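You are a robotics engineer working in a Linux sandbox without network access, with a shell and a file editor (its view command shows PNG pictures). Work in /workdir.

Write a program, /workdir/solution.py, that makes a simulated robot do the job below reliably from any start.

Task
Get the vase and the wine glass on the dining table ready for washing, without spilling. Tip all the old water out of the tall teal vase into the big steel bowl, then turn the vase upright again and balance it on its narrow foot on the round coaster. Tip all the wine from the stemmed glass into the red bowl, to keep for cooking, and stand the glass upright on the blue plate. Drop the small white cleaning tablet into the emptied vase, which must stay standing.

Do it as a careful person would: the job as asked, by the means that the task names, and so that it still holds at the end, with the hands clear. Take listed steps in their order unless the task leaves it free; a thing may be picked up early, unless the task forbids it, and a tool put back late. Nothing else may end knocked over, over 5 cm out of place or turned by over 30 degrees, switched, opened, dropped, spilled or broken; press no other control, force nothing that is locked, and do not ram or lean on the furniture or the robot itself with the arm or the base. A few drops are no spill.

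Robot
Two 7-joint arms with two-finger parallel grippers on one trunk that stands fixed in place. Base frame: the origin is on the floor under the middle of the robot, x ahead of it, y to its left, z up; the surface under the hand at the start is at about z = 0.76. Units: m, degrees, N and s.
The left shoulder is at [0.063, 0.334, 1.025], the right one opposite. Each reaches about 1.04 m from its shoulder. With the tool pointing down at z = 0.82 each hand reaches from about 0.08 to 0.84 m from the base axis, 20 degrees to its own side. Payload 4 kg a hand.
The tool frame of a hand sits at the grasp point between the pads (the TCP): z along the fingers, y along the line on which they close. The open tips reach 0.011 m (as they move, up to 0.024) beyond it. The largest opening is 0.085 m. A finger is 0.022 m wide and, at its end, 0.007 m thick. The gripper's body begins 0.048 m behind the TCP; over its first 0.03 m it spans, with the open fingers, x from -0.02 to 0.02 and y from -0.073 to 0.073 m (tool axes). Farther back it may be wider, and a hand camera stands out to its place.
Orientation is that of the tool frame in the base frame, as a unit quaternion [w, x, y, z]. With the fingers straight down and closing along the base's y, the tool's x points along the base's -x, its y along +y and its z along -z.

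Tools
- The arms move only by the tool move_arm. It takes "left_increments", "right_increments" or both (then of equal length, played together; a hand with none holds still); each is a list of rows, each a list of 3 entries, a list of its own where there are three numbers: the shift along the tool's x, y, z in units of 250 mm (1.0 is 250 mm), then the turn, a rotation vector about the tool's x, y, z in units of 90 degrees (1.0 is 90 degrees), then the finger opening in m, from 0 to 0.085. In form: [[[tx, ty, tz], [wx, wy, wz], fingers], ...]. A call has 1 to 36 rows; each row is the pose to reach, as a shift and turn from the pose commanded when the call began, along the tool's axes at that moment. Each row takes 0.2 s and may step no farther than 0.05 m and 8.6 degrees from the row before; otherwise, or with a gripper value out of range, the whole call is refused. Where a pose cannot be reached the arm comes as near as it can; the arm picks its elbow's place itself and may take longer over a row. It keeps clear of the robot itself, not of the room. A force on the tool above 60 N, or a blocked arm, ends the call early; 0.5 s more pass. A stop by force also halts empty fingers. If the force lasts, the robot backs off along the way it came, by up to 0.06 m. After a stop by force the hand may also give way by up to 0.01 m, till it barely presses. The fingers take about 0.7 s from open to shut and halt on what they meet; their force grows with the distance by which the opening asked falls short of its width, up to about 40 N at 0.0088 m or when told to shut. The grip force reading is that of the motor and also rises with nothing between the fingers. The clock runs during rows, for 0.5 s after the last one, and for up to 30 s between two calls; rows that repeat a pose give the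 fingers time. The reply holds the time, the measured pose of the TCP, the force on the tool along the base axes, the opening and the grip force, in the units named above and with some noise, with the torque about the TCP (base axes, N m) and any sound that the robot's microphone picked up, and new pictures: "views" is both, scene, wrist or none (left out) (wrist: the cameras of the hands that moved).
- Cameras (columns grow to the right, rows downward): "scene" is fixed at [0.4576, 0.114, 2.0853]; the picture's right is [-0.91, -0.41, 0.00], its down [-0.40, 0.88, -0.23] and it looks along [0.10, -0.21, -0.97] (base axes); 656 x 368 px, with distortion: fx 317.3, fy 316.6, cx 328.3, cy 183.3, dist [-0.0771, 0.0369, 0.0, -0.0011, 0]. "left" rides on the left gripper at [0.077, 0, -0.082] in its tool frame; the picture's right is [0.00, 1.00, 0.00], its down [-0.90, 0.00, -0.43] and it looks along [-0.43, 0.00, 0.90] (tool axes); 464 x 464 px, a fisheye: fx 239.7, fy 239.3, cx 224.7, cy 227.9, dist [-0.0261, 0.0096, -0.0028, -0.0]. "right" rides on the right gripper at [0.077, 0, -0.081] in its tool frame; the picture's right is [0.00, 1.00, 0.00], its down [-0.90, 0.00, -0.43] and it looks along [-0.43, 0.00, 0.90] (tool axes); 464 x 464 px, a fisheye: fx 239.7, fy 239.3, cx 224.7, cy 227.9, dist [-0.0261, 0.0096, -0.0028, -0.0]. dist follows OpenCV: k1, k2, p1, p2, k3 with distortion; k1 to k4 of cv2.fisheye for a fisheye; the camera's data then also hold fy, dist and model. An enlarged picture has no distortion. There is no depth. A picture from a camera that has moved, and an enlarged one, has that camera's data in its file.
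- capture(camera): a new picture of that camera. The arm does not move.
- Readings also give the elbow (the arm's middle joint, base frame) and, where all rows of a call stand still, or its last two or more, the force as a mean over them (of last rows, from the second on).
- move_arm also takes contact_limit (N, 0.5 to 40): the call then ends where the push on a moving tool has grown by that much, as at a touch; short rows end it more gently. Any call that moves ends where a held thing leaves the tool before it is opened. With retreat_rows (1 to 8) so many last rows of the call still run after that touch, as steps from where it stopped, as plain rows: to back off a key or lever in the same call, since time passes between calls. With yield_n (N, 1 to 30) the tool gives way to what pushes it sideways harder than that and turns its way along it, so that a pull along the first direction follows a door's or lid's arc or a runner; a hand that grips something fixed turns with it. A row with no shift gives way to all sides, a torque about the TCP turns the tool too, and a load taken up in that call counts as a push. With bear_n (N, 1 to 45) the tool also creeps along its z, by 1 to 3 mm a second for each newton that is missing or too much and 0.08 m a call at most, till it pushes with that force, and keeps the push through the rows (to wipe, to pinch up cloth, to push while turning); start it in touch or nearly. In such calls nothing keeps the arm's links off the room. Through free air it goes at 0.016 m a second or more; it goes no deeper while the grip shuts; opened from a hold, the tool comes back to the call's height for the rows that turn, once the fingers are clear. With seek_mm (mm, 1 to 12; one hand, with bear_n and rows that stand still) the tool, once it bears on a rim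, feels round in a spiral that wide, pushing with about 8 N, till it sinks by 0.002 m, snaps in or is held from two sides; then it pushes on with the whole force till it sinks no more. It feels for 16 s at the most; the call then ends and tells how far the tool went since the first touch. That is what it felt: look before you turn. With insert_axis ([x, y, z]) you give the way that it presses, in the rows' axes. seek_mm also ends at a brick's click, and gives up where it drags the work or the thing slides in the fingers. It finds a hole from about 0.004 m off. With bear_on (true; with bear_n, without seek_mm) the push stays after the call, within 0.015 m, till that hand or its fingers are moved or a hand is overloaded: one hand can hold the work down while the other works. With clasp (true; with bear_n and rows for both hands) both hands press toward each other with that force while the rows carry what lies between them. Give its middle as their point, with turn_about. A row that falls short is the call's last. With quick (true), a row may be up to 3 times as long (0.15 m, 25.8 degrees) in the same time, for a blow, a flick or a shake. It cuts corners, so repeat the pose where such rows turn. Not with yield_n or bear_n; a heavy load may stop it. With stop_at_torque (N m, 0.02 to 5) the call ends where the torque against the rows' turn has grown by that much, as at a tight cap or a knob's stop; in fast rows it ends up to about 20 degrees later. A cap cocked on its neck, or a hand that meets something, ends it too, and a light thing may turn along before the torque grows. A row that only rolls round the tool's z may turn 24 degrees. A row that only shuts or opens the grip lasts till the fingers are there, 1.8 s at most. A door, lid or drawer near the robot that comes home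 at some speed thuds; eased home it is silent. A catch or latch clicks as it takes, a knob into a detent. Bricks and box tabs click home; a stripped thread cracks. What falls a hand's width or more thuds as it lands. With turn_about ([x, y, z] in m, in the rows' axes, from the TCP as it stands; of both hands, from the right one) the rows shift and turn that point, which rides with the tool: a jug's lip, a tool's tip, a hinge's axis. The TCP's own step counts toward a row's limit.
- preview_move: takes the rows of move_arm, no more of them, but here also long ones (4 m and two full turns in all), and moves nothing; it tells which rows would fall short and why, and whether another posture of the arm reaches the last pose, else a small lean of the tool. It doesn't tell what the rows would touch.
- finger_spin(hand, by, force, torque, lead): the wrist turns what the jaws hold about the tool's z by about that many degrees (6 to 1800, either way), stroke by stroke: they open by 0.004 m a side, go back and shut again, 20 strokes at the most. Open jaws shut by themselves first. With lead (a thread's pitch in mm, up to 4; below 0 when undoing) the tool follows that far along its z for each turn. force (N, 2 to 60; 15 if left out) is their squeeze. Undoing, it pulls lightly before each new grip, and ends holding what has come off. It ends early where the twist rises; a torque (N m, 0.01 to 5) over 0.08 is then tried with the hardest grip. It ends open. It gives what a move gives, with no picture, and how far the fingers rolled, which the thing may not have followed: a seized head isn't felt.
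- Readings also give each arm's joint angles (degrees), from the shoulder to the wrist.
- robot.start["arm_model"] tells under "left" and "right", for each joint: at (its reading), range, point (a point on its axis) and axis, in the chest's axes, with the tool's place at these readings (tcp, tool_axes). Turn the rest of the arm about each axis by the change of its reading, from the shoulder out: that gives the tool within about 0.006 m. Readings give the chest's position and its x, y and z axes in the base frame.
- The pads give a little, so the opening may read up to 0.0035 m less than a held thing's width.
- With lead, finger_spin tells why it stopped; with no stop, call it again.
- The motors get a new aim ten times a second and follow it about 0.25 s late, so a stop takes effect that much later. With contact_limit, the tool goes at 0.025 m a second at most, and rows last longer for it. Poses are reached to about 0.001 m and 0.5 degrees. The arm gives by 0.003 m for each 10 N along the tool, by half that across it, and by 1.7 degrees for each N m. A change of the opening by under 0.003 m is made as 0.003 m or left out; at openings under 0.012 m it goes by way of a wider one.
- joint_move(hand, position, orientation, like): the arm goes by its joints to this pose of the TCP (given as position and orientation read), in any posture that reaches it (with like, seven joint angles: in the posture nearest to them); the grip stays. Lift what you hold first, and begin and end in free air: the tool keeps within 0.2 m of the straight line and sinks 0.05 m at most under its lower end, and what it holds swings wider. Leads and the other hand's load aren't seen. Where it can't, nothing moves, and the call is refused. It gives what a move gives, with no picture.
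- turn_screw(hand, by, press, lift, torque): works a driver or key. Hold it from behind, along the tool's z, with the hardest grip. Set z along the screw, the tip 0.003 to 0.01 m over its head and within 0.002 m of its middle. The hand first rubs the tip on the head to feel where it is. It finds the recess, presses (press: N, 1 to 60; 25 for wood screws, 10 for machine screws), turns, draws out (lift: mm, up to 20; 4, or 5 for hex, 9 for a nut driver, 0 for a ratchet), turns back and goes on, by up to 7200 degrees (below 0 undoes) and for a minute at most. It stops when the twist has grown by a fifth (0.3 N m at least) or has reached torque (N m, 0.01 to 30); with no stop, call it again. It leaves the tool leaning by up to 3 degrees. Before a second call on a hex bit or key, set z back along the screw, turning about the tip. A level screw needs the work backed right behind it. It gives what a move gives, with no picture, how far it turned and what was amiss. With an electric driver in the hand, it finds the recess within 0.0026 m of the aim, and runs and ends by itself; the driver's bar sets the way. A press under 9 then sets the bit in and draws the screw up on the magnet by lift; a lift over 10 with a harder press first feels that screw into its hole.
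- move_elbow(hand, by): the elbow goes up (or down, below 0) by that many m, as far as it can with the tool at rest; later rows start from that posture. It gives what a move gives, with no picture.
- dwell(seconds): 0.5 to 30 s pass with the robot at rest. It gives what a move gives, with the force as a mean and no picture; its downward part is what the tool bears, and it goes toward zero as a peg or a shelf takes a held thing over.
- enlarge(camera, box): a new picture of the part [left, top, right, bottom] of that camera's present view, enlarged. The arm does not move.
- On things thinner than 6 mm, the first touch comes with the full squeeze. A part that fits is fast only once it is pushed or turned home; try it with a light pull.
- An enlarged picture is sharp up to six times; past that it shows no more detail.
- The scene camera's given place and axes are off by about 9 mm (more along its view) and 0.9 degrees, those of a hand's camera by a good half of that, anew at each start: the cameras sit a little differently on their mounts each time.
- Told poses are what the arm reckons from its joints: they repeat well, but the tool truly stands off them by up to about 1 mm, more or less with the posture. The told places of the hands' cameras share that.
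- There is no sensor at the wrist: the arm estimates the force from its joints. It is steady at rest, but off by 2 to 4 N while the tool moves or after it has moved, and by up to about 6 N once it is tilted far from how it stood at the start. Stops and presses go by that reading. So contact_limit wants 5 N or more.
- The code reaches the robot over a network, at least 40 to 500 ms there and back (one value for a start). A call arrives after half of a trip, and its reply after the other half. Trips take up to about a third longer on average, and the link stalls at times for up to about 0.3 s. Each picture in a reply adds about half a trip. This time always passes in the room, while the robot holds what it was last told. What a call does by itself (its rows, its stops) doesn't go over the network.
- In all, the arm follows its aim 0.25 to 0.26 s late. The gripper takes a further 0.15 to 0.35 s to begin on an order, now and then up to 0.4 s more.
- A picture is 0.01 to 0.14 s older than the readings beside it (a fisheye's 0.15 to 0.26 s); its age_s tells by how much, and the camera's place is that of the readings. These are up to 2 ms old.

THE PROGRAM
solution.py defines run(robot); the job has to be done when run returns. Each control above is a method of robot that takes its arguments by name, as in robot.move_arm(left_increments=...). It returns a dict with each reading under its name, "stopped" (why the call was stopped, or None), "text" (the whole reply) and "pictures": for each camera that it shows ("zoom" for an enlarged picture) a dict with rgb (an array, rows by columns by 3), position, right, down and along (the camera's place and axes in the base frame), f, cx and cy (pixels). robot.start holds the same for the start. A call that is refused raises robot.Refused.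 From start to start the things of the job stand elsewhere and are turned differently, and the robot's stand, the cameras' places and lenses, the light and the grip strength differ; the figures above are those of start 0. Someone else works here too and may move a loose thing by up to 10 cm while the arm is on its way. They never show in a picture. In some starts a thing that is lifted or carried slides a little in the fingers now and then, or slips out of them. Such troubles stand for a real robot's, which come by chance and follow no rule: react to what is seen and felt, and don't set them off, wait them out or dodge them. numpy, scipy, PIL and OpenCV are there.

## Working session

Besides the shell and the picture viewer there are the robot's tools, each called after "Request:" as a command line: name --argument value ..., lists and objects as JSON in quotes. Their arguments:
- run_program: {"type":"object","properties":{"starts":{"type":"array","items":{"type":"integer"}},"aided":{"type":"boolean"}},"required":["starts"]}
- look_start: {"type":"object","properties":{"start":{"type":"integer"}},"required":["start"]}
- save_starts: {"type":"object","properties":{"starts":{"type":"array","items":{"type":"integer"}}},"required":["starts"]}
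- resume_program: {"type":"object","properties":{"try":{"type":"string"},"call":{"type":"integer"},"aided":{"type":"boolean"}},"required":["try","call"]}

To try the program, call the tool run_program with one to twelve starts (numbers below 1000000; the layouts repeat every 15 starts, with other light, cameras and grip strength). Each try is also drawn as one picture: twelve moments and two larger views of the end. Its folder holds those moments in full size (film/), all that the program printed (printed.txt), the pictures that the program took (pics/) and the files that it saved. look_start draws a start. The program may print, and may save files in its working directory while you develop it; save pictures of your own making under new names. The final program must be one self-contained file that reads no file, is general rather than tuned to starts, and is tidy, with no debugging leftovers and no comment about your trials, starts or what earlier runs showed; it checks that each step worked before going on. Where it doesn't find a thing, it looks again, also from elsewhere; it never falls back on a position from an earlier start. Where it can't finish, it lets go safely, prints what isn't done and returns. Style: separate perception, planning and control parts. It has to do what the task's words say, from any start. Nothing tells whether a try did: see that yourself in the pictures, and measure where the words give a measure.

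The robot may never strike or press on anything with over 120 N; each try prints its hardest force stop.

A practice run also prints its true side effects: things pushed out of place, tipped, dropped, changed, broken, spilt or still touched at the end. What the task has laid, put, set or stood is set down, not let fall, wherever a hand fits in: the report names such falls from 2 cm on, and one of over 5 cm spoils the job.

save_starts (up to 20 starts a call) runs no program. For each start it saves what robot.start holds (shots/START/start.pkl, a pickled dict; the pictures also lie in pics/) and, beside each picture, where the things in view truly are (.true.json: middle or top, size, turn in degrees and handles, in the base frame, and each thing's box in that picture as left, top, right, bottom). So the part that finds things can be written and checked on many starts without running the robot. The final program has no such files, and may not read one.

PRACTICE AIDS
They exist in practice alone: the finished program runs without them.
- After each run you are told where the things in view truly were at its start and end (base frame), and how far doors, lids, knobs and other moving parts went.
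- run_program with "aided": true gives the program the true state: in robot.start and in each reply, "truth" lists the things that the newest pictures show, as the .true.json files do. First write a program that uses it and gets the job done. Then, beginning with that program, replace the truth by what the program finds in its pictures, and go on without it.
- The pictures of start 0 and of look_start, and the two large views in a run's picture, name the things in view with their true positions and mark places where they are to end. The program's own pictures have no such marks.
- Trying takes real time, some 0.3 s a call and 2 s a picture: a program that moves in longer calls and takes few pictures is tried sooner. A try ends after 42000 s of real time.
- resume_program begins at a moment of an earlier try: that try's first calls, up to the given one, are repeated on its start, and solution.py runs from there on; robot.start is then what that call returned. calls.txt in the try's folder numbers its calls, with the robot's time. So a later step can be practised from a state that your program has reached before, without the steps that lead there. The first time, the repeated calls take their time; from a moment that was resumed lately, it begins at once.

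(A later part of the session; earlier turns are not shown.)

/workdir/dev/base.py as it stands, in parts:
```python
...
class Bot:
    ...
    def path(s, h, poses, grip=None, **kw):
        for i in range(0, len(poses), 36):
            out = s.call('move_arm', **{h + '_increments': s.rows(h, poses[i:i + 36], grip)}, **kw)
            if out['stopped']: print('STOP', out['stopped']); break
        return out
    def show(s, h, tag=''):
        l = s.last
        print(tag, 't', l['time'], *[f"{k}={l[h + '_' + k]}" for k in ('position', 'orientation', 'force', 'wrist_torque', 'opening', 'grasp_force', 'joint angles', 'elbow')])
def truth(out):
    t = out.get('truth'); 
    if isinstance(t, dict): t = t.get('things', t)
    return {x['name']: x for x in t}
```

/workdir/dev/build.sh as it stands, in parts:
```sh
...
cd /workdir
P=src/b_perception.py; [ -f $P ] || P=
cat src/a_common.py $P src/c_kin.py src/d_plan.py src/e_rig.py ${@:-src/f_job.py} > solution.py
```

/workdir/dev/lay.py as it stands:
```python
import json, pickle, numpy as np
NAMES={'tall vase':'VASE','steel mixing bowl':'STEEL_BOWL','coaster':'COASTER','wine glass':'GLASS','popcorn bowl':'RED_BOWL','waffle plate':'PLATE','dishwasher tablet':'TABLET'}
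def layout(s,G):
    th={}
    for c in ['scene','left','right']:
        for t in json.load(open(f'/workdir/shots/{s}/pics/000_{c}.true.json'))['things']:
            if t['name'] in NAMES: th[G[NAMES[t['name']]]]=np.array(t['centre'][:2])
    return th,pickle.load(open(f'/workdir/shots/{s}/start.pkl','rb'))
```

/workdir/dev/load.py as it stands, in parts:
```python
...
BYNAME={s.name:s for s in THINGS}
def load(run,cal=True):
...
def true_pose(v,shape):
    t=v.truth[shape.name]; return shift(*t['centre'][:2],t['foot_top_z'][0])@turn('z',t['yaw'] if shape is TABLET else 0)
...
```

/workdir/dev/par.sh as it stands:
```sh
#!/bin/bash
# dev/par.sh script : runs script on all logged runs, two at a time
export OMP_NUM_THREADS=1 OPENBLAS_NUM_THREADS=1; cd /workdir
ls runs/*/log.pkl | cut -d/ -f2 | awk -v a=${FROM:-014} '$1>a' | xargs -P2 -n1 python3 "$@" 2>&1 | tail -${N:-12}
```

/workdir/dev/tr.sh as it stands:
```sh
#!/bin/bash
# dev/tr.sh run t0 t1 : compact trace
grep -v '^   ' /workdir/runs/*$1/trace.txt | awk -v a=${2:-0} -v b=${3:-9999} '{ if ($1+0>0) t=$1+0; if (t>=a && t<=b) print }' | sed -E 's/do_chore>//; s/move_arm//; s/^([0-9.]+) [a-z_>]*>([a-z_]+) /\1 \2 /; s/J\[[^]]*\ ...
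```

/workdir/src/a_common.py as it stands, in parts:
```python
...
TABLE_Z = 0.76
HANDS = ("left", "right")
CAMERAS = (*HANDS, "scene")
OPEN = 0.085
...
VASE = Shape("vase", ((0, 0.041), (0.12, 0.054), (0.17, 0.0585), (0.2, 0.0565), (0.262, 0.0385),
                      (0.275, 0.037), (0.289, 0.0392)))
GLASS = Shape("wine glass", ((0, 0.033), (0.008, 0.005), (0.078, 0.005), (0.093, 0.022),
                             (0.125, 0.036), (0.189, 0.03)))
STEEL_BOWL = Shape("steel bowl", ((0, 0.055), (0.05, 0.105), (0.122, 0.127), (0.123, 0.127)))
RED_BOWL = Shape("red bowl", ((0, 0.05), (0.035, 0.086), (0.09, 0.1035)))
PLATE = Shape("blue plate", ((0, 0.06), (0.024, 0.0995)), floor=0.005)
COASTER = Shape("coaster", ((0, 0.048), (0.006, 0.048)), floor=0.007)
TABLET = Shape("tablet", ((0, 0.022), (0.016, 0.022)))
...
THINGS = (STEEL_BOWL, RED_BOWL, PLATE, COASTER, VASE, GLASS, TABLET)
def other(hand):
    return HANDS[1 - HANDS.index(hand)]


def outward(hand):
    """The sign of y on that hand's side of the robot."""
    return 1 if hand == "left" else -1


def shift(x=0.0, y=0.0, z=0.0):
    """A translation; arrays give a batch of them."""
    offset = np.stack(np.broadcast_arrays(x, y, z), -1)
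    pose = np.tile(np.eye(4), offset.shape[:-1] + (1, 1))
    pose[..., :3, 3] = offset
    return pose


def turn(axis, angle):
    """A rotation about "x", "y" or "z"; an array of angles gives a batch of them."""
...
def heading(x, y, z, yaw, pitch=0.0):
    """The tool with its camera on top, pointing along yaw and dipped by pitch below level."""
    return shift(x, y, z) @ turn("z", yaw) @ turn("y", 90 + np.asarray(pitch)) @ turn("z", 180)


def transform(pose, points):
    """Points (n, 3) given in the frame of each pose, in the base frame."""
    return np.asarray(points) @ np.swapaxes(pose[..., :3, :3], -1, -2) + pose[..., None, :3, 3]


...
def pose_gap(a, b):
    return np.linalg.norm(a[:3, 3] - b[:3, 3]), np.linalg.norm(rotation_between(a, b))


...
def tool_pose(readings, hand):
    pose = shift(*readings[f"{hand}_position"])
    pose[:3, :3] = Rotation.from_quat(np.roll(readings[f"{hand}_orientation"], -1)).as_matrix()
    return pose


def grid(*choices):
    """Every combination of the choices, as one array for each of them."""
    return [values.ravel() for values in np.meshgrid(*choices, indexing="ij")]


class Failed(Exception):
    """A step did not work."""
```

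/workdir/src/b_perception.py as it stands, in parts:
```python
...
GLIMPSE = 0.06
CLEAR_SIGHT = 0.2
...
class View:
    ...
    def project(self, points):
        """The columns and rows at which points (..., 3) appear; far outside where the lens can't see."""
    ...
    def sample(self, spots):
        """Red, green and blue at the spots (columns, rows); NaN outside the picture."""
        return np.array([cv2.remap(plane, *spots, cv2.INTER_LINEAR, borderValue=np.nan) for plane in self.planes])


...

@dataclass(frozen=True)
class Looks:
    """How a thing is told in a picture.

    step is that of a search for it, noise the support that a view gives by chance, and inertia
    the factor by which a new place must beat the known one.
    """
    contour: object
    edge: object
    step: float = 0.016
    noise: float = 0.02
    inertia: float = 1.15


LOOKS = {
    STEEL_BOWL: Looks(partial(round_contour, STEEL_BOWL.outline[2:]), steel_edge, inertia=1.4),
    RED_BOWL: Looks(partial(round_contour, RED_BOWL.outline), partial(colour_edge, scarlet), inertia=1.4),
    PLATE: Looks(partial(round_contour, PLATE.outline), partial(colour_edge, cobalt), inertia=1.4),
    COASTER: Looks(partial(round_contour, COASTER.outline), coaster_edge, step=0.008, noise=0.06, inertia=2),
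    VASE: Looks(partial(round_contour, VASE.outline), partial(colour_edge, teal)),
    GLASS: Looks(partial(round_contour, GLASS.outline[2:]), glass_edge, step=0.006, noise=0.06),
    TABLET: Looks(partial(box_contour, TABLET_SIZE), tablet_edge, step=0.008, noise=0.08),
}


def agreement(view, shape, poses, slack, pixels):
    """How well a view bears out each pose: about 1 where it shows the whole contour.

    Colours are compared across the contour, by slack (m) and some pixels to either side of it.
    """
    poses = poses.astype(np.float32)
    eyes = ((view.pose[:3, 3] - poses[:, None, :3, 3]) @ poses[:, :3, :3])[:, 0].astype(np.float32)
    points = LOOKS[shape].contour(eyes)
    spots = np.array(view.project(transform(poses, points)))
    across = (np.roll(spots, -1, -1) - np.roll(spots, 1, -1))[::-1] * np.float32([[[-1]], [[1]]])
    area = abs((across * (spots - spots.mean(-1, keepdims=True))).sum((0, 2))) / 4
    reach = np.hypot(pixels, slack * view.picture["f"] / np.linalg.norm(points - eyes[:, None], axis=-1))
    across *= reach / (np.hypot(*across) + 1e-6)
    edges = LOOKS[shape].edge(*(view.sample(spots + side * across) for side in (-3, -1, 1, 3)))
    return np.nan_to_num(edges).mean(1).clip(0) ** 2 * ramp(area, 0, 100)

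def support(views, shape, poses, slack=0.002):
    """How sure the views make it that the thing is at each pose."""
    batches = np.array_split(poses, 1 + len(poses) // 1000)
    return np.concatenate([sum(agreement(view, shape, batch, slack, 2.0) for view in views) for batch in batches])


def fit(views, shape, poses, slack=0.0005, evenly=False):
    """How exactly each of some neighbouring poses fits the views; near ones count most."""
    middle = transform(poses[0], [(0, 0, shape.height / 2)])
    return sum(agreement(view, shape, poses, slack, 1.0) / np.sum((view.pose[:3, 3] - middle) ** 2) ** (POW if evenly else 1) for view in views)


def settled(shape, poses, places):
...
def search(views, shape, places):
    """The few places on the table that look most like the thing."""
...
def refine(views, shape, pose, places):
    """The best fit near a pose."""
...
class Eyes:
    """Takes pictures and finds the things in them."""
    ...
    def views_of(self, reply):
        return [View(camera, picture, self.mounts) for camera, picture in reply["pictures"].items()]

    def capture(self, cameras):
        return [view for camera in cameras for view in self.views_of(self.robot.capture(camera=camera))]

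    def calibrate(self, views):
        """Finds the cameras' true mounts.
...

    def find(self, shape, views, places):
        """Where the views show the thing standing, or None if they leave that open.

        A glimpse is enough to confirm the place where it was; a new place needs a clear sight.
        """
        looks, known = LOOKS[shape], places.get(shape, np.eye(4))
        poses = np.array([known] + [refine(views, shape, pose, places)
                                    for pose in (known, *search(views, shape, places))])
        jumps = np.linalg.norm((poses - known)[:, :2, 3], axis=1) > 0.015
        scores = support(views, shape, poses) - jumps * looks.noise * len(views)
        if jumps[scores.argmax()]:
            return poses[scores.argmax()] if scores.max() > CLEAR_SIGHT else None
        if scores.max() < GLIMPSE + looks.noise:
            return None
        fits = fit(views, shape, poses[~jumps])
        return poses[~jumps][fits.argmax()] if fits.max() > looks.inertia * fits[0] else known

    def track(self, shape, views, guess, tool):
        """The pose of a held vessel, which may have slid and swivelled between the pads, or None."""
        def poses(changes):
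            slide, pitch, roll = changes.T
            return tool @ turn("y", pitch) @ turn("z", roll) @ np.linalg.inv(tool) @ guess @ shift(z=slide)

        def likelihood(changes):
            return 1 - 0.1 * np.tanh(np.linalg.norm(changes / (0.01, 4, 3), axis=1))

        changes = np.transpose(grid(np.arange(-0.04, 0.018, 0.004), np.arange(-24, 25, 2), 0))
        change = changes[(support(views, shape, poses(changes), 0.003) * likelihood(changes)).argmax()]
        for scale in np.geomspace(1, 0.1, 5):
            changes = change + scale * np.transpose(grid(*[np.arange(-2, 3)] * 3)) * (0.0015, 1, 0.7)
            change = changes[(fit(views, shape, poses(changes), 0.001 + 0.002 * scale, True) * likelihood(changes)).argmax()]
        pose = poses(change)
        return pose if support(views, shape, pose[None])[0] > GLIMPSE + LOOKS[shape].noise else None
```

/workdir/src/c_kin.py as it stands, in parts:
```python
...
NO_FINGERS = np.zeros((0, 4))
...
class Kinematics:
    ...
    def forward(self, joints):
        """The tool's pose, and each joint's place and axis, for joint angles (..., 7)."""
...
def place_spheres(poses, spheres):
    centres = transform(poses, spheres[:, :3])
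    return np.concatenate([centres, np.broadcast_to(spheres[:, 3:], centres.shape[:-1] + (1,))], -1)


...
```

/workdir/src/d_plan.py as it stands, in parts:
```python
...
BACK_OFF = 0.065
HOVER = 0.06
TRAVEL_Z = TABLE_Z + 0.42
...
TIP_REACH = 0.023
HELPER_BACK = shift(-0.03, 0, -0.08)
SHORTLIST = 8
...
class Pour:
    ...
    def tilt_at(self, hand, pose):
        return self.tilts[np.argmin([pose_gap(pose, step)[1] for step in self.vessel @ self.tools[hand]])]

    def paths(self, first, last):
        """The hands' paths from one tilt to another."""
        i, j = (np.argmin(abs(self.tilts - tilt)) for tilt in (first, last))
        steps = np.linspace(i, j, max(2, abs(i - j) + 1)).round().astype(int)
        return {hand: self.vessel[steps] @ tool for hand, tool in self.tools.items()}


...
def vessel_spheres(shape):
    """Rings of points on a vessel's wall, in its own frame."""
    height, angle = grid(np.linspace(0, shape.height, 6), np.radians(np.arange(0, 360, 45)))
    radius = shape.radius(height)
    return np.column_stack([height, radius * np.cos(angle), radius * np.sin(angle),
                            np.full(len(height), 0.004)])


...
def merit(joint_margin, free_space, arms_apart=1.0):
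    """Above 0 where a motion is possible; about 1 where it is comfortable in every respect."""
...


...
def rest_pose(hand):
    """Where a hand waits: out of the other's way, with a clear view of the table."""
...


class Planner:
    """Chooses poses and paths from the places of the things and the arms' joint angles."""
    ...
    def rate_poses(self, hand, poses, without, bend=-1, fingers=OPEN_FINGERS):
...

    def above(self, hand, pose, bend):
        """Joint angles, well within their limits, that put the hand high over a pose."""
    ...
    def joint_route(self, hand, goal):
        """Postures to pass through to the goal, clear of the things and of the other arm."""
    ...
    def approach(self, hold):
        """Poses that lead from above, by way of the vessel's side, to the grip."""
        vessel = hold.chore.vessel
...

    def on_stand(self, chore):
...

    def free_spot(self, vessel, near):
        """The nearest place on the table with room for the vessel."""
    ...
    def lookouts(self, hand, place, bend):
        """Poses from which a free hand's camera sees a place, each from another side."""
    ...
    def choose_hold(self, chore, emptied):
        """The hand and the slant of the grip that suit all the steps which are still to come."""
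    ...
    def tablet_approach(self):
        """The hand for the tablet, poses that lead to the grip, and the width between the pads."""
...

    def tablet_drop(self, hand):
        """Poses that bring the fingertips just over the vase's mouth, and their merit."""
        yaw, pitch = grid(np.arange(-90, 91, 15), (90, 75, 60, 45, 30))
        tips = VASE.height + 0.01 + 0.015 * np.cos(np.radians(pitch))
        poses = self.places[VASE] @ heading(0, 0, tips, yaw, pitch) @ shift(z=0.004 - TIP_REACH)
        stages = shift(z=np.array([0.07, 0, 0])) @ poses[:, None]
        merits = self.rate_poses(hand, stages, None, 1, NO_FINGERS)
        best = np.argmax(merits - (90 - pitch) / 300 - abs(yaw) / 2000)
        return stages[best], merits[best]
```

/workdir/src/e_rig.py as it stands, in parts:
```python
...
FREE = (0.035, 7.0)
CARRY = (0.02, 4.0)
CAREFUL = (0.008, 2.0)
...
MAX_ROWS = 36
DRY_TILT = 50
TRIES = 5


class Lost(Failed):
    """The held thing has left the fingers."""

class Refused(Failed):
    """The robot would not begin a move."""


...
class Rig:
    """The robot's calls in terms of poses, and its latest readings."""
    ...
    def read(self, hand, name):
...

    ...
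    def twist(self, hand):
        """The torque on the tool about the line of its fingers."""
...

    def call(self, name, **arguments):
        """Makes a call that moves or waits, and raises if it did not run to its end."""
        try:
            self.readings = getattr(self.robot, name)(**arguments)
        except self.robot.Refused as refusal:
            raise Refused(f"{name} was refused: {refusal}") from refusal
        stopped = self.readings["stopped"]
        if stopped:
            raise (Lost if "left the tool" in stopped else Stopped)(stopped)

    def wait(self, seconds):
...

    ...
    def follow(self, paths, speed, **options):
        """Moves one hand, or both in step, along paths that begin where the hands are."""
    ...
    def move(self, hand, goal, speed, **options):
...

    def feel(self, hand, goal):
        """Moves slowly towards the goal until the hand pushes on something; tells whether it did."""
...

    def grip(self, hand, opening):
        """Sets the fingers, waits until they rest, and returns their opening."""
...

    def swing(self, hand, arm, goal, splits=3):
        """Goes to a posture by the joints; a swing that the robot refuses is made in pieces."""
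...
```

```bash
cd /workdir && W=150 dev/tr.sh 015_start0 236 330; grep -h 'pick_tablet move_arm' runs/01[45]*/trace.txt | grep -E 'op 0.0[23]' | sed -E 's/.*op/op/' | cut -c1-16 | tr '\n' ';'
```

```text
238.8 travel joint_move left [0.716 0.59 1.462] op 0.0524 0.0 F[1.4 0.3 0.3]
244.4 travel joint_move left [0.443 0.321 1.18 ] op 0.0524 0.1 F[1.6 1.3 0.2]
247.5 travel left [0.443 0.321 0.866] op 0.0524 0.0 F[ 0.1 -0.3 0.2]
251.1 close_in left [0.442 0.321 0.816] op 0.0524 0.1 F[ 0.6 -0.3 0.4]
253.6 close_in left [0.443 0.321 0.785] op 0.0524 0.0 F[1.1 0.8 0.4]
255.3 close_in left [0.444 0.321 0.786] op 0.0524 0.2 F[0.8 0.6 0 ]
257.7 pick_tablet left [0.444 0.321 0.787] op 0.0252 19.3 F[ 1 0.6 -0.1]
 !! stopped in row 4 (left hand): the force on the tool passed its limit at 60 N (the readings are from after the stop)
259.0 pick_tablet left [0.443 0.322 0.798] op 0.0257 0.1 F[1 0.5 0.6]
263.2 travel left [0.442 0.322 1.18 ] op 0.0196 0.0 F[ 2 1.3 -1.8]
268.4 travel joint_move left [ 0.416 -0.102 1.18 ] op 0.0196 0.1 F[ 1 1 -1.1]
269.9 travel left [ 0.418 -0.101 1.16 ] op 0.0196 0.0 F[0.7 1 0.3]
274.2 close_in left [ 0.416 -0.102 1.089] op 0.0196 0.1 F[0.8 0 0.6]
275.9 close_in left [ 0.416 -0.102 1.089] op 0.0196 0.0 F[0.9 0.1 0.5]
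278.2 recover left [ 0.417 -0.101 1.089] op 0.0852 0.1 F[ 1.5 -0.1 -0.1]
279.5 recover right [ 0.42 -0.49 1.29] op 0.0852 0.1 F[ 0.2 -1.6 0.5]
281.4 travel left [ 0.416 -0.102 1.179] op 0.0852 0.1 F[ 1 0.2 -0.9]
286.5 travel joint_move left [0.42 0.41 1.29] op 0.0852 0.0 F[ 1.4 -0.3 -0.8]
290.0 pick_tablet left [0.42 0.41 1.29] op 0.0524 0.1 F[ 1.4 -0.3 -0.8]
299.4 travel joint_move left [0.442 0.321 1.18 ] op 0.0524 0.0 F[0.1 0.6 1.1]
302.5 travel left [0.441 0.319 0.866] op 0.0524 0.0 F[1.4 0.7 2.1]
306.0 close_in left [0.443 0.321 0.817] op 0.0524 0.1 F[0.6 0.2 1.2]
308.5 close_in left [0.441 0.321 0.786] op 0.0524 0.2 F[0.1 0.8 0.2]
310.3 close_in left [0.442 0.321 0.786] op 0.0524 0.1 F[ 0.1 0.5 -0.2]
312.1 pick_tablet left [0.442 0.321 0.786] op 0.0252 19.0 F[ 0.7 0.5 -0.8]
314.6 pick_tablet left [0.442 0.322 0.867] op 0.0252 18.9 F[ 1.1 0.4 -0.5]
317.6 travel left [0.442 0.32 1.18 ] op 0.0252 18.7 F[ 0.9 -0.9 -0.4]
322.8 travel joint_move left [ 0.416 -0.102 1.18 ] op 0.0252 18.7 F[1.5 1.5 0.4]
324.3 travel left [ 0.417 -0.101 1.159] op 0.0252 19.0 F[0.5 0.6 0 ]
328.6 close_in left [ 0.416 -0.101 1.089] op 0.0252 19.0 F[0.6 0.1 0.6]
op 0.0255 12.1 F;op 0.0255 12.2 F;op 0.0252 14.4 F;op 0.0252 14.6 F;op 0.0252 19.3 F;op 0.0257 0.1 F[;op 0.0252 19.0 F;op 0.0252 18.9 F;op 0.0252 14.3 F;op 0.0252 13.5 F;op 0.0251 13.2 F;op 0.0251 13.1 F;op 0.0348 16.0 F;op 0.0348 15.6 F;op 0.0252 17.2 F;op 0.0252 17.0 F;op 0.0251 12.9 F;op 0.0251 12.5 F;op 0.0249 20.5 F;op 0.0249 21.0 F;op 0.0253 23.9 F;op 0.0253 23.4 F;
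```

```bash
cd /workdir && cat dev/ev1.py dev/ev1b.py | cut -c1-220; cat > dev/ev5.py <<'EOF'
exec(open('/workdir/dev/load.py').read())
for run in sys.argv[1:]:
    vs,calls,eyes=load(run); V=vs[:8]; places={}; out=[]
    for sh in THINGS:
        poses=np.array([refine(V,sh,p,places) for p in search(V,sh,places)]); s=support(V,sh,poses)
        tp=true_pose(V[-1],sh); d=np.linalg.norm((poses-tp)[:,:2,3],axis=1)
        out.append(f"{sh.name[:6]} {s[d<.015].max() if (d<.015).any() else -1:.1f}/{s[d>.04].max() if (d>.04).any() else 0:.2f}"); places[sh]=tp
    print(run[4:].ljust(8),*out)
EOF
dev/par.sh dev/ev5.py
```

```text
exec(open('/workdir/dev/overlay.py').read())
for run in sys.argv[1:]:
    vs,calls,eyes=load(run); out=[]
    for kind,name,idx,before,res in calls:
        if kind!='find': continue
        sh=BYNAME[name]; V=[vs[i] for i in idx]; places={BYNAME[k]:p for k,p in before.items()}; tp=true_pose(V[-1],sh)
        P=np.array([refine(V,sh,p,places) for p in [tp]+search(V,sh,places)]); s=support(V,sh,P,.002)
        out.append((run,name,idx,tp,P,s,V[-1].truth[name]['tilt']))
    pickle.dump(out,open(f'/workdir/dev/cache/ev_{run}.pkl','wb'))
exec(open('/workdir/dev/overlay.py').read())
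R=[r for f in sorted(glob.glob('/workdir/dev/cache/ev_*.pkl')) for r in pickle.load(open(f,'rb'))]
for sh in THINGS:
  for nv in ((8,),(2,3),(1,)):
    rows=[r for r in R if r[1]==sh.name and len(r[2]) in nv and r[6]<2 and (sh is not COASTER or r[2][0]<26)]
    if not rows: continue
    tr=np.array([r[5][0] for r in rows]); err=np.array([np.linalg.norm((r[4][0]-r[3])[:2,3])*1000 for r in rows])
    d=np.array([np.linalg.norm((r[4]-r[3])[:,:2,3],axis=1) for r in rows]); S=np.array([r[5] for r in rows]); fa=(S*(d>.02))[:,1:].max(1); hit=(d[:,1:]<.01).any(1)
    q=lambda a,p:np.percentile(a,p).round(2)
    print(sh.name.ljust(11),nv,len(rows),'true',q(tr,(0,5,25,50)),'false',q(fa,(50,90,99,100)),'err',q(err,(50,90,99,100)),'hit',hit.mean().round(2),'false>true',(fa>tr).sum())
start12  steel  5.7/0.00 red bo 5.5/0.00 blue p 6.5/0.00 coaste 4.0/0.75 vase 2.5/0.00 wine g 5.4/0.41 tablet 6.5/0.34
start40  steel  5.9/0.00 red bo 4.7/0.00 blue p 6.5/0.00 coaste 4.3/0.54 vase 3.1/0.00 wine g 4.1/0.42 tablet 4.5/0.66
start0   steel  6.4/0.00 red bo 6.1/0.00 blue p 6.4/0.00 coaste 5.9/0.59 vase 2.5/0.18 wine g 5.3/0.46 tablet 3.9/0.40
start1   steel  6.2/0.00 red bo 5.7/0.00 blue p 5.7/0.00 coaste 7.5/0.72 vase 2.5/0.00 wine g 4.3/0.59 tablet 5.9/0.56
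start13  steel  6.5/0.00 red bo 5.3/0.00 blue p 5.5/0.00 coaste 5.1/0.60 vase 3.3/0.00 wine g 4.8/0.25 tablet 5.9/0.41
start2   steel  6.3/0.00 red bo 4.5/0.00 blue p 5.6/0.00 coaste 5.4/0.53 vase 2.2/0.00 wine g 3.8/0.59 tablet 5.0/0.43
start3   steel  6.1/0.00 red bo 3.7/0.00 blue p 7.1/0.00 coaste 7.7/0.88 vase 2.7/0.00 wine g 4.3/0.36 tablet 3.2/0.86
start4   steel  6.0/0.00 red bo 5.9/0.00 blue p 6.8/0.00 coaste 6.1/0.60 vase 2.7/0.00 wine g 4.8/0.33 tablet 4.5/0.19
start5   steel  4.7/0.00 red bo 6.1/0.00 blue p 5.9/0.00 coaste 7.0/0.41 vase 4.2/0.00 wine g 3.6/0.42 tablet 6.4/0.26
start6   steel  6.6/0.00 red bo 5.4/0.00 blue p 6.4/0.00 coaste 6.4/0.33 vase 3.2/0.08 wine g 4.7/0.41 tablet 6.3/0.25
```

```bash
cd /workdir && cat > dev/ev6.py <<'EOF'
exec(open('/workdir/dev/load.py').read())
R=[r for f in sorted(glob.glob('/workdir/dev/cache/ev_*.pkl')) for r in pickle.load(open(f,'rb'))]
for cov in (0,1):
    rows=[r for r in R if r[1]=='coaster' and len(r[2])==3 and (r[2][0]>=26)==cov and 'start5' not in r[0]]
    d=np.array([np.linalg.norm((r[4]-r[3])[:,:2,3],axis=1) for r in rows]); S=np.array([r[5] for r in rows])
    print(cov,len(rows),'true',np.percentile(S[:,0],(0,5,25,50,75,100)).round(2),'err',np.percentile(d[:,0]*1000,(50,90,100)).round(),'false',np.percentile((S*(d>.015)).max(1),(50,90,99,100)).round(2),'far false',np.percentile((S*(d>.03)).max(1),(50,90,99,100)).round(2))
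EOF
python3 dev/ev6.py
cat > dev/ev4.py <<'EOF'
exec(open('/workdir/dev/overlay.py').read())
POW=1
for run in sys.argv[1:]:
    vs,calls,eyes=load(run); out=[]
    for kind,name,idx,guess,res in calls:
        if kind!='track' or name!='vase': continue
        sh=BYNAME[name]; V=[vs[i] for i in idx]; t=V[-1].truth[name]; rd=V[0].readings
        h=min(HANDS,key=lambda h:np.linalg.norm((guess@shift(z=sh.height)-tool_pose(rd,h))[:3,3])); T=tool_pose(rd,h)
        true=-(T[:3,0]@(t['centre']-T[:3,3]))-.129
        s=np.arange(-.006,.04,.001); P=guess@shift(z=-s); own=[v for v in V if v.camera==h]
        rim=lambda v:0
        out.append(f"{true*1000:.0f}:"+','.join(f"{s[fit(W,sh,P,sl).argmax()]*1000:.0f}" for W,sl in((V,.002),(own,.001),(own,.003)))+f",{s[support(V,sh,P).argmax()]*1000:.0f}")
    print(run[9:].ljust(2),' | '.join(out))
EOF
dev/par.sh dev/ev4.py
```

```text
0 36 true [0.05 0.13 0.4  0.53 1.04 1.94] err [2. 5. 6.] false [0.1  0.16 0.28 0.3 ] far false [0.1  0.16 0.28 0.3 ]
1 85 true [0.   0.   0.02 0.06 0.1  0.31] err [3. 5. 7.] false [0.09 0.21 0.33 0.35] far false [0.09 0.21 0.33 0.35]
12 -0:0,1,3,0 | 0:2,1,3,1 | 2:2,2,4,1 | 0:2,2,4,0 | 1:1,1,3,0
40 1:2,1,3,0 | 1:2,2,4,1 | 2:3,3,4,2 | 0:1,2,2,1 | 1:3,2,4,-6
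0  -0:-1,-1,0,-2 | -0:0,0,1,0 | 0:-1,0,-2,-2 | 1:2,1,1,-1 | 1:2,1,1,-1
1  22:23,23,24,22 | 25:25,26,27,24 | 25:25,25,26,25 | 26:26,27,26,26 | 26:26,26,25,27
13 -0:1,0,0,-1 | 0:2,1,3,-1 | 2:2,2,4,1 | 1:1,0,-1,-1 | 1:1,1,-1,1
2  -0:0,1,0,0 | 1:1,0,-1,1 | 0:0,0,-2,-1 | -0:0,-1,-2,-2 | 0:-1,-1,1,-2
3  1:0,0,0,0 | 0:0,0,1,-1 | 1:-1,0,-2,0 | -0:1,1,1,-1 | 0:1,0,1,0
4  0:1,0,3,1 | 1:1,1,3,0 | 2:3,2,3,1 | 0:1,2,0,1 | 7:8,9,7,8 | -1:-1,0,0,-2 | -0:-1,0,-2,-1
5  21:20,21,21,20 | -1:-1,0,-2,-1 | 1:2,2,3,2 | 1:2,2,2,2 | 2:2,3,5,3 | 1:2,3,5,2
6  27:28,29,29,27 | 25:23,23,24,24 | 26:22,22,21,21 | 26:24,24,25,25 | 26:23,24,25,23 | 1:-1,0,1,-1 | 0:0,-1,0,-2
```

```bash
cd /workdir && cp -r src /tmp/src_before_rewrite && python3 - <<'EOF'
import re
def sub(fn,a,b):
    s=open(fn).read(); assert s.count(a)==1,(fn,a,s.count(a)); open(fn,'w').write(s.replace(a,b))
P='src/b_perception.py'
sub(P,'def fit(views, shape, poses, slack=0.0005, evenly=False):','def fit(views, shape, poses, slack=0.0005):')
sub(P,'''    return sum(agreement(view, shape, poses, slack, 1.0) / np.sum((view.pose[:3, 3] - middle) ** 2) ** (POW if evenly else 1) for view in views)
''','''    return sum(agreement(view, shape, poses, slack, 1.0) / np.sum((view.pose[:3, 3] - middle) ** 2)
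               for view in views)
''')
s=open(P).read(); s=s[:s.index('    def find(self')]+'''    def find(self, shape, views, places):
        """Where the views show the thing standing, or None if they leave that open.

        A glimpse is enough to confirm the place where it was; a new place needs a clear sight.
        """
        looks, known = LOOKS[shape], places.get(shape, np.eye(4))
        poses = np.array([known] + [refine(views, shape, pose, places)
                                    for pose in (known, *search(views, shape, places))])
        poses = poses @ turn("z", 180 * (poses[:, :3, 0] @ known[:3, 0] < 0))
        jumps = np.linalg.norm((poses - known)[:, :2, 3], axis=1) > 0.015
        chance = looks.noise * len(views) * (1 if shape in places else 2)
        scores = support(views, shape, poses) - jumps * chance
        if jumps[scores.argmax()]:
            return poses[scores.argmax()] if scores.max() > CLEAR_SIGHT else None
        if scores.max() < GLIMPSE + looks.noise or shape not in places:
            return None
        fits = fit(views, shape, poses[~jumps])
        return poses[~jumps][fits.argmax()] if fits.max() > looks.inertia * fits[0] else known

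    @staticmethod
    def measure_slide(view, gripped):
        """How far the vase has slid through the fingers from the pose in which it was gripped."""
        slides = np.arange(-0.004, 0.04, 0.001)
        return slides[fit([view], VASE, gripped @ shift(z=-slides), 0.001).argmax()]

    @staticmethod
    def sees_tablet_land(before, after, vase):
        """Whether a pale patch has come to lie in the vase between two views down its neck."""
        span = np.arange(-0.04, 0.041, 0.002)
        bottom = transform(vase, np.transpose(grid(span, span, TABLET.height))).reshape(len(span), -1, 3)
        first, second = (np.log(view.sample(view.project(bottom))[0] + 20) for view in (before, after))
        change = ndimage.median_filter(second - first, 7)
        return change.max() - np.median(change) > 0.2
'''
open(P,'w').write(s)
D='src/d_plan.py'
sub(D,'HOVER = 0.06','HOVER = 0.1')
sub(D,'''HELPER_BACK =''','''LENS = shift(0.077, 0, -0.082)
HELPER_BACK =''')
s=open(D).read(); a=s.index('@dataclass(frozen=True)\nclass Chore'); b=s.index('@dataclass\nclass Pour')
s=s[:a]+'''@dataclass(frozen=True)
class Chore:
    """How a vessel is held and emptied, and where it ends."""
    vessel: Shape
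    bowl: Shape
    stand: Shape
    grip_height: float
    grip_width: float
    pitches: tuple
    full_tilt: float
    two_handed: bool
    leeway: float


# The vase is held by its neck, and the glass under its belly, where it rests on the pads.
WATER = Chore(VASE, STEEL_BOWL, COASTER, grip_height=0.274, grip_width=0.078,
              pitches=(0,), full_tilt=120, two_handed=True, leeway=0.012)
WINE = Chore(GLASS, RED_BOWL, PLATE, grip_height=0.106, grip_width=0.067,
             pitches=(0, 14), full_tilt=125, two_handed=False, leeway=0.025)


class Hold:
    """A hand on a vessel, which may have slid some way through the fingers."""

    def __init__(self, hand, chore, pitch):
        self.hand, self.chore, self.pitch = hand, chore, pitch
        self.slide = 0.0

    @property
    def tool(self):
        """The tool's pose in a frame under the foot, with x up along the axis."""
        return shift(self.chore.grip_height + self.slide, 0, 0.002) @ turn("y", -self.pitch)

    @property
    def load(self):
        """Spheres in the tool frame that cover the vessel."""
        return place_spheres(np.linalg.inv(self.tool), vessel_spheres(self.chore.vessel))

    def foot(self, pose):
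        """The vessel's pose, with z along its axis, for a pose of the tool."""
        return pose @ np.linalg.inv(heading(0, 0, 0, 0) @ self.tool)


'''+s[b:]
a=s.index('    def tablet_drop')
s=s[:a]+'''    def tablet_drop(self, hand):
        """Poses that bring the camera and then the fingertips over the vase's mouth, and their merit."""
        yaw, pitch = grid(np.arange(-90, 91, 15), (90, 75, 60, 45, 30))
        tips = VASE.height + 0.01 + 0.015 * np.cos(np.radians(pitch))
        poses = shift(*self.places[VASE][:3, 3]) @ heading(0, 0, tips, yaw, pitch) @ shift(z=0.004 - TIP_REACH)
        peering = shift(*(self.places[VASE] - poses @ LENS)[:, :2, 3].T, 0.06) @ poses
        stages = np.stack([peering, shift(z=0.03) @ poses, poses], 1)
        merits = self.rate_poses(hand, stages, None, 1, NO_FINGERS)
        best = np.argmax(merits - (90 - pitch) / 300 - abs(yaw) / 2000)
        return stages[best], merits[best]
'''
open(D,'w').write(s)
E='src/e_rig.py'
sub(E,'''DRY_TILT = 50
TRIES = 5
''','''# Up to this tilt nothing runs out.
DRY_TILT = 50
SLIDE_LIMIT = 0.012
TABLET_OPENING = 0.06
ROUNDS = 16
''')
sub(E,'''class Refused(Failed):''','''class Moved(Failed):
    """A thing is no longer where the plan has it."""


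class Refused(Failed):''')
sub(E,'''    def call(self, name''','''    def grips(self, hand):
        """Whether something keeps the fingers from closing as far as they were told to."""
        return self.read(hand, "opening") > self.fingers[hand] + 0.002

    def call(self, name''')
EOF
cat > src/f_job.py <<'EOF'


class Job:
    """The steps of the job, each one checked before the next begins."""

    def __init__(self, robot):
        self.rig, self.eyes = Rig(robot), Eyes(robot)
        self.views = self.eyes.views_of(robot.start)
        self.places, self.seen = {}, set()
        self.planner = Planner(robot.start, self.places, self.rig.joints)
        # The hand that carries something, that thing, the tool's pose when it took it, and the hold on a vessel.
        self.carrier = self.carried = self.taken_at = self.hold = None
        self.surveyed = False
        self.emptied = set()
        self.tablet_dropped = False

    # ----- looking -----

    def notice(self, views, shape, anywhere=False):
        """Updates a thing's place if the views show it, near its last place or anywhere."""
        known = {thing: place for thing, place in self.places.items() if not (anywhere and thing is shape)}
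        place = self.eyes.find(shape, views, known)
        if place is not None:
            self.places[shape] = place
            self.seen.add(shape)
        return place is not None

    def off_centre(self, chore):
        """How far a vessel stands from the middle of its stand."""
        if self.carried is chore.vessel or not {chore.vessel, chore.stand} <= set(self.places):
            return np.inf
        return pose_gap(self.places[chore.vessel], self.planner.on_stand(chore))[0]

    def is_hidden(self, shape):
        return (shape is self.carried or shape is TABLET and self.tablet_dropped
                or shape is COASTER and self.off_centre(WATER) < 0.04)

    def look(self, *needed):
        """Looks over the table, and from other sides as well for a needed thing that doesn't show."""
        self.views, self.seen = self.eyes.capture(CAMERAS), set()
        for shape in THINGS:
            if not self.is_hidden(shape):
                self.notice(self.views, shape)
        for shape in needed:
            if shape not in self.seen:
                self.seek(shape)

    def seek(self, shape):
        views = list(self.views)
        for hand in HANDS:
            if hand != self.carrier:
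                aim = self.places.get(shape, shift(0.6, 0.2 * outward(hand), TABLE_Z))
                for pose in self.planner.lookouts(hand, aim, self.bend(hand)):
                    if shape not in self.seen:
                        self.travel(hand, pose, self.bend(hand))
                        views += self.eyes.capture([hand])
                        self.notice(views, shape)
                self.park(hand)
        if shape not in self.seen and not self.notice(views, shape, anywhere=True):
            raise Failed(f"found no {shape.name}")

    def verify(self, *needed):
        """Looks again, and raises if anything has been moved or is slipping from the fingers."""
        before = dict(self.places)
        self.look(*needed)
        if self.carried:
            self.verify_grip()
        for shape, place in before.items():
            if pose_gap(place, self.places[shape])[0] > 0.02:
                raise Moved(f"the {shape.name} has been moved")

    def verify_grip(self):
        if not self.rig.grips(self.carrier):
            raise Lost(f"the {self.carried.name} has left the fingers")
        if self.carried is VASE:
            gripped = self.hold.foot(self.rig.pose(self.carrier)) @ shift(z=self.hold.slide)
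            self.hold.slide = self.eyes.measure_slide(self.views[CAMERAS.index(self.carrier)], gripped)
            if self.hold.slide > SLIDE_LIMIT and VASE not in self.emptied:
                raise Failed("the vase has slid too far to be tipped")

    def survey(self):
        """Turns the hands to the table, and calibrates the cameras on what they see meanwhile."""
        for share in (0.5, 1):
            for hand in HANDS:
                start, goal = self.rig.joints(hand), self.planner.above(hand, rest_pose(hand), 1)
                self.rig.swing(hand, self.planner.arms[hand], start + share * (goal - start))
            self.views += self.eyes.capture(CAMERAS if share == 1 else HANDS)
        self.eyes.calibrate(self.views)
        for shape in THINGS:
            self.notice(self.views, shape)
        self.surveyed = True

    # ----- moving -----

    def bend(self, hand):
        return 1 if self.rig.joints(hand)[5] > 0 else -1

    def travel(self, hand, goal, bend):
        """Rises over everything on the table, swings across, and comes down to the goal."""
        arm, pose = self.planner.arms[hand], self.rig.pose(hand)
        if np.less(pose_gap(pose, goal), (0.01, 3)).all():
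            return
        if pose[2, 3] < TRAVEL_Z - 0.02:
            self.rig.move(hand, arm.forward(self.planner.above(hand, pose, self.bend(hand)))[0], FREE)
        for joints in self.planner.joint_route(hand, self.planner.above(hand, goal, bend)):
            self.rig.swing(hand, arm, joints)
        if pose_gap(self.rig.pose(hand), goal)[0] > 0.005:
            self.rig.move(hand, goal, FREE)

    def park(self, hand):
        self.travel(hand, rest_pose(hand), self.bend(hand))
        if self.rig.fingers[hand] < OPEN:
            self.rig.grip(hand, OPEN)

    def close_in(self, hand, shape, stages, bend):
        """Goes through poses that lead to a thing, correcting each by a new look at it."""
        planned = self.places[shape]
        self.park(other(hand))
        self.travel(hand, stages[0], bend)
        way_back = []
        try:
            for stage in stages[1:]:
                way_back.insert(0, self.rig.pose(hand))
                self.verify()
                if shape not in self.seen or pose_gap(planned, self.places[shape])[1] > 15:
                    raise Moved(f"the {shape.name} is not as it was")
                goal = self.places[shape] @ np.linalg.inv(planned) @ stage
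                self.rig.move(hand, goal, CAREFUL, contact_limit=10)
        except Failed:
            self.rig.follow({hand: [self.rig.pose(hand), *way_back]}, CAREFUL)
            raise

    def take(self, hand, shape, width, squeeze):
        """Closes the fingers on a thing and lifts it off."""
        self.carrier, self.carried, self.taken_at = hand, shape, self.rig.pose(hand)
        if abs(self.rig.grip(hand, width - squeeze) - width) > 0.005:
            raise Lost(f"the fingers missed the {shape.name}")
        self.rig.move(hand, shift(z=0.02) @ self.taken_at, CAREFUL)

    def let_go(self):
        hand, opening = self.carrier, TABLET_OPENING if self.carried is TABLET else OPEN
        self.carrier = self.carried = None
        self.rig.grip(hand, opening)
        self.rig.move(hand, self.rig.pose(hand) @ shift(z=-BACK_OFF), CAREFUL)

    # ----- the vase and the glass -----

    def carry(self, path):
        try:
            self.rig.follow({self.carrier: path}, CARRY)
            self.rig.move(self.carrier, path[-1], CAREFUL)
        finally:
            self.places[self.carried] = shift(*self.hold.foot(self.rig.pose(self.carrier))[:3, 3])

    def carry_over(self, place):
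        self.carry(self.planner.carry_over(self.hold, self.rig.joints(self.carrier), place).path)

    def lay_fingers_on(self, helper, pose):
        """Closes in on the vessel's side until the holding hand feels the push."""
        twists = []
        for gap in (0.006, 0.001, -0.001, -0.003, -0.005, -0.008):
            self.rig.move(helper, pose @ shift(-gap), CAREFUL)
            self.rig.wait(0.5)
            twists.append(self.rig.twist(self.carrier))
            if abs(twists[-1] - twists[0]) > 0.12:
                return
        raise Failed("the supporting fingers did not meet the vase")

    def tip_out(self, pour):
        """Tips the vessel slowly while it runs, lets it drip off, and turns it upright again."""
        try:
            self.rig.follow(pour.paths(0, DRY_TILT), CARRY)
            self.verify()
            self.rig.follow(pour.paths(DRY_TILT, pour.tilts[-1]), CAREFUL)
            self.rig.wait(4)
            self.emptied.add(self.carried)
        finally:
            self.rig.follow(pour.paths(pour.tilt_at(self.carrier, self.rig.pose(self.carrier)), 0), CARRY)

    def empty(self, chore):
        self.verify(chore.bowl)
        carry, pour = self.planner.pour(self.hold, self.rig.joints(self.carrier))
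        self.carry(carry.path)
        self.verify(chore.bowl)
        if not chore.two_handed:
            self.tip_out(pour)
            return
        helper = other(self.carrier)
        on_vase = pour.start(helper)
        beside, back = on_vase @ shift(-0.025), on_vase @ HELPER_BACK
        self.rig.grip(helper, 0)
        self.travel(helper, back, -1)
        try:
            self.rig.move(helper, beside, CARRY)
            self.verify()
            self.lay_fingers_on(helper, on_vase)
            self.tip_out(pour)
        finally:
            self.rig.follow({helper: [self.rig.pose(helper), beside, back]}, CARRY)
            self.park(helper)

    def upright_at(self, place):
        """The tool's pose that stands the held vessel on a place without turning it."""
        facing = self.hold.foot(self.rig.pose(self.carrier))[:2, 0]
        return heading(*place[:3, 3], np.degrees(np.arctan2(facing[1], facing[0]))) @ self.hold.tool

    def lower(self, place):
        self.rig.move(self.carrier, shift(z=0.025) @ self.upright_at(place), CAREFUL)

    def set_down(self, place):
        """Feels down until the vessel's foot bears on the place, and lets go."""
        goal, heights = self.upright_at(place), [np.inf, np.inf]
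        while heights[-1] > goal[2, 3] + 0.005 and heights[-1] <= heights[-2] - 0.001:
            if not self.rig.feel(self.carrier, shift(z=-0.012) @ goal):
                raise Failed("the foot met nothing")
            heights.append(self.rig.pose(self.carrier)[2, 3])
        self.places[self.carried] = place
        self.let_go()

    def do_chore(self, chore):
        """Empties a vessel and stands it in its place, as far as that is still to do."""
        if not self.carried:
            self.hold = self.planner.choose_hold(chore, chore.vessel in self.emptied)
            self.close_in(self.hold.hand, chore.vessel, self.planner.approach(self.hold), -1)
            self.take(self.hold.hand, chore.vessel, chore.grip_width, squeeze=0.015)
        if chore.vessel not in self.emptied:
            self.empty(chore)
        self.verify(chore.stand)
        self.carry_over(self.planner.on_stand(chore))
        self.verify(chore.stand)
        self.lower(self.planner.on_stand(chore))
        self.verify()
        self.set_down(self.planner.on_stand(chore))

    # ----- the tablet -----

    def peer_into_vase(self, hand):
        return self.eyes.capture([hand])[0]

    def do_tablet(self):
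        if not self.carried:
            hand, stages, width = self.planner.tablet_approach()
            self.rig.grip(hand, TABLET_OPENING)
            self.close_in(hand, TABLET, stages, 1)
            self.take(hand, TABLET, width, squeeze=0.007)
            self.rig.move(hand, stages[0], CARRY)
            self.verify(VASE)
        hand = self.carrier
        stages = self.planner.tablet_drop(hand)[0]
        self.travel(hand, stages[0], 1)
        before, = self.eyes.capture([hand])
        self.close_in(hand, VASE, stages, 1)
        self.verify()
        self.let_go()
        self.rig.move(hand, stages[0], CARRY)
        after, = self.eyes.capture([hand])
        self.tablet_dropped = self.eyes.sees_tablet_land(before, after, self.places[VASE])
        if not self.tablet_dropped:
            raise Failed("the tablet does not show in the vase")

    # ----- the whole job -----

    def put_back(self):
        """Sets down what is held: where it was taken, or a vessel that has left there on a free spot."""
        hand = self.carrier
        has_left = pose_gap(self.rig.pose(hand), self.taken_at)[0] > 0.04
        if self.carried is TABLET:
            if has_left:
                self.travel(hand, self.taken_at @ shift(z=-0.08), 1)
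            self.rig.feel(hand, self.taken_at)
            self.let_go()
        elif has_left:
            spot = self.planner.free_spot(self.carried, self.rig.pose(hand))
            self.carry_over(spot)
            self.lower(spot)
            self.set_down(spot)
        else:
            self.set_down(self.places[self.carried])

    def clear_hands(self, lost=False):
        if self.carried and (lost or not self.rig.grips(self.carrier)):
            self.let_go()
        elif self.carried:
            self.put_back()
        for hand in HANDS:
            self.park(hand)

    def to_do(self):
        """What is not done yet, in the task's order: the thing to handle, and the step in words."""
        for chore in (WATER, WINE):
            if chore.vessel not in self.emptied:
                yield chore.vessel, f"tipping the {chore.vessel.name} out into the {chore.bowl.name}"
            if self.off_centre(chore) > chore.leeway or chore.vessel not in self.seen:
                yield chore.vessel, f"standing the {chore.vessel.name} on the {chore.stand.name}"
        if not self.tablet_dropped:
            yield TABLET, "dropping the tablet into the vase"

    def run(self):
        failure = None
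        for _ in range(ROUNDS):
            try:
                ...
EOF
```

```text
(no output)
```

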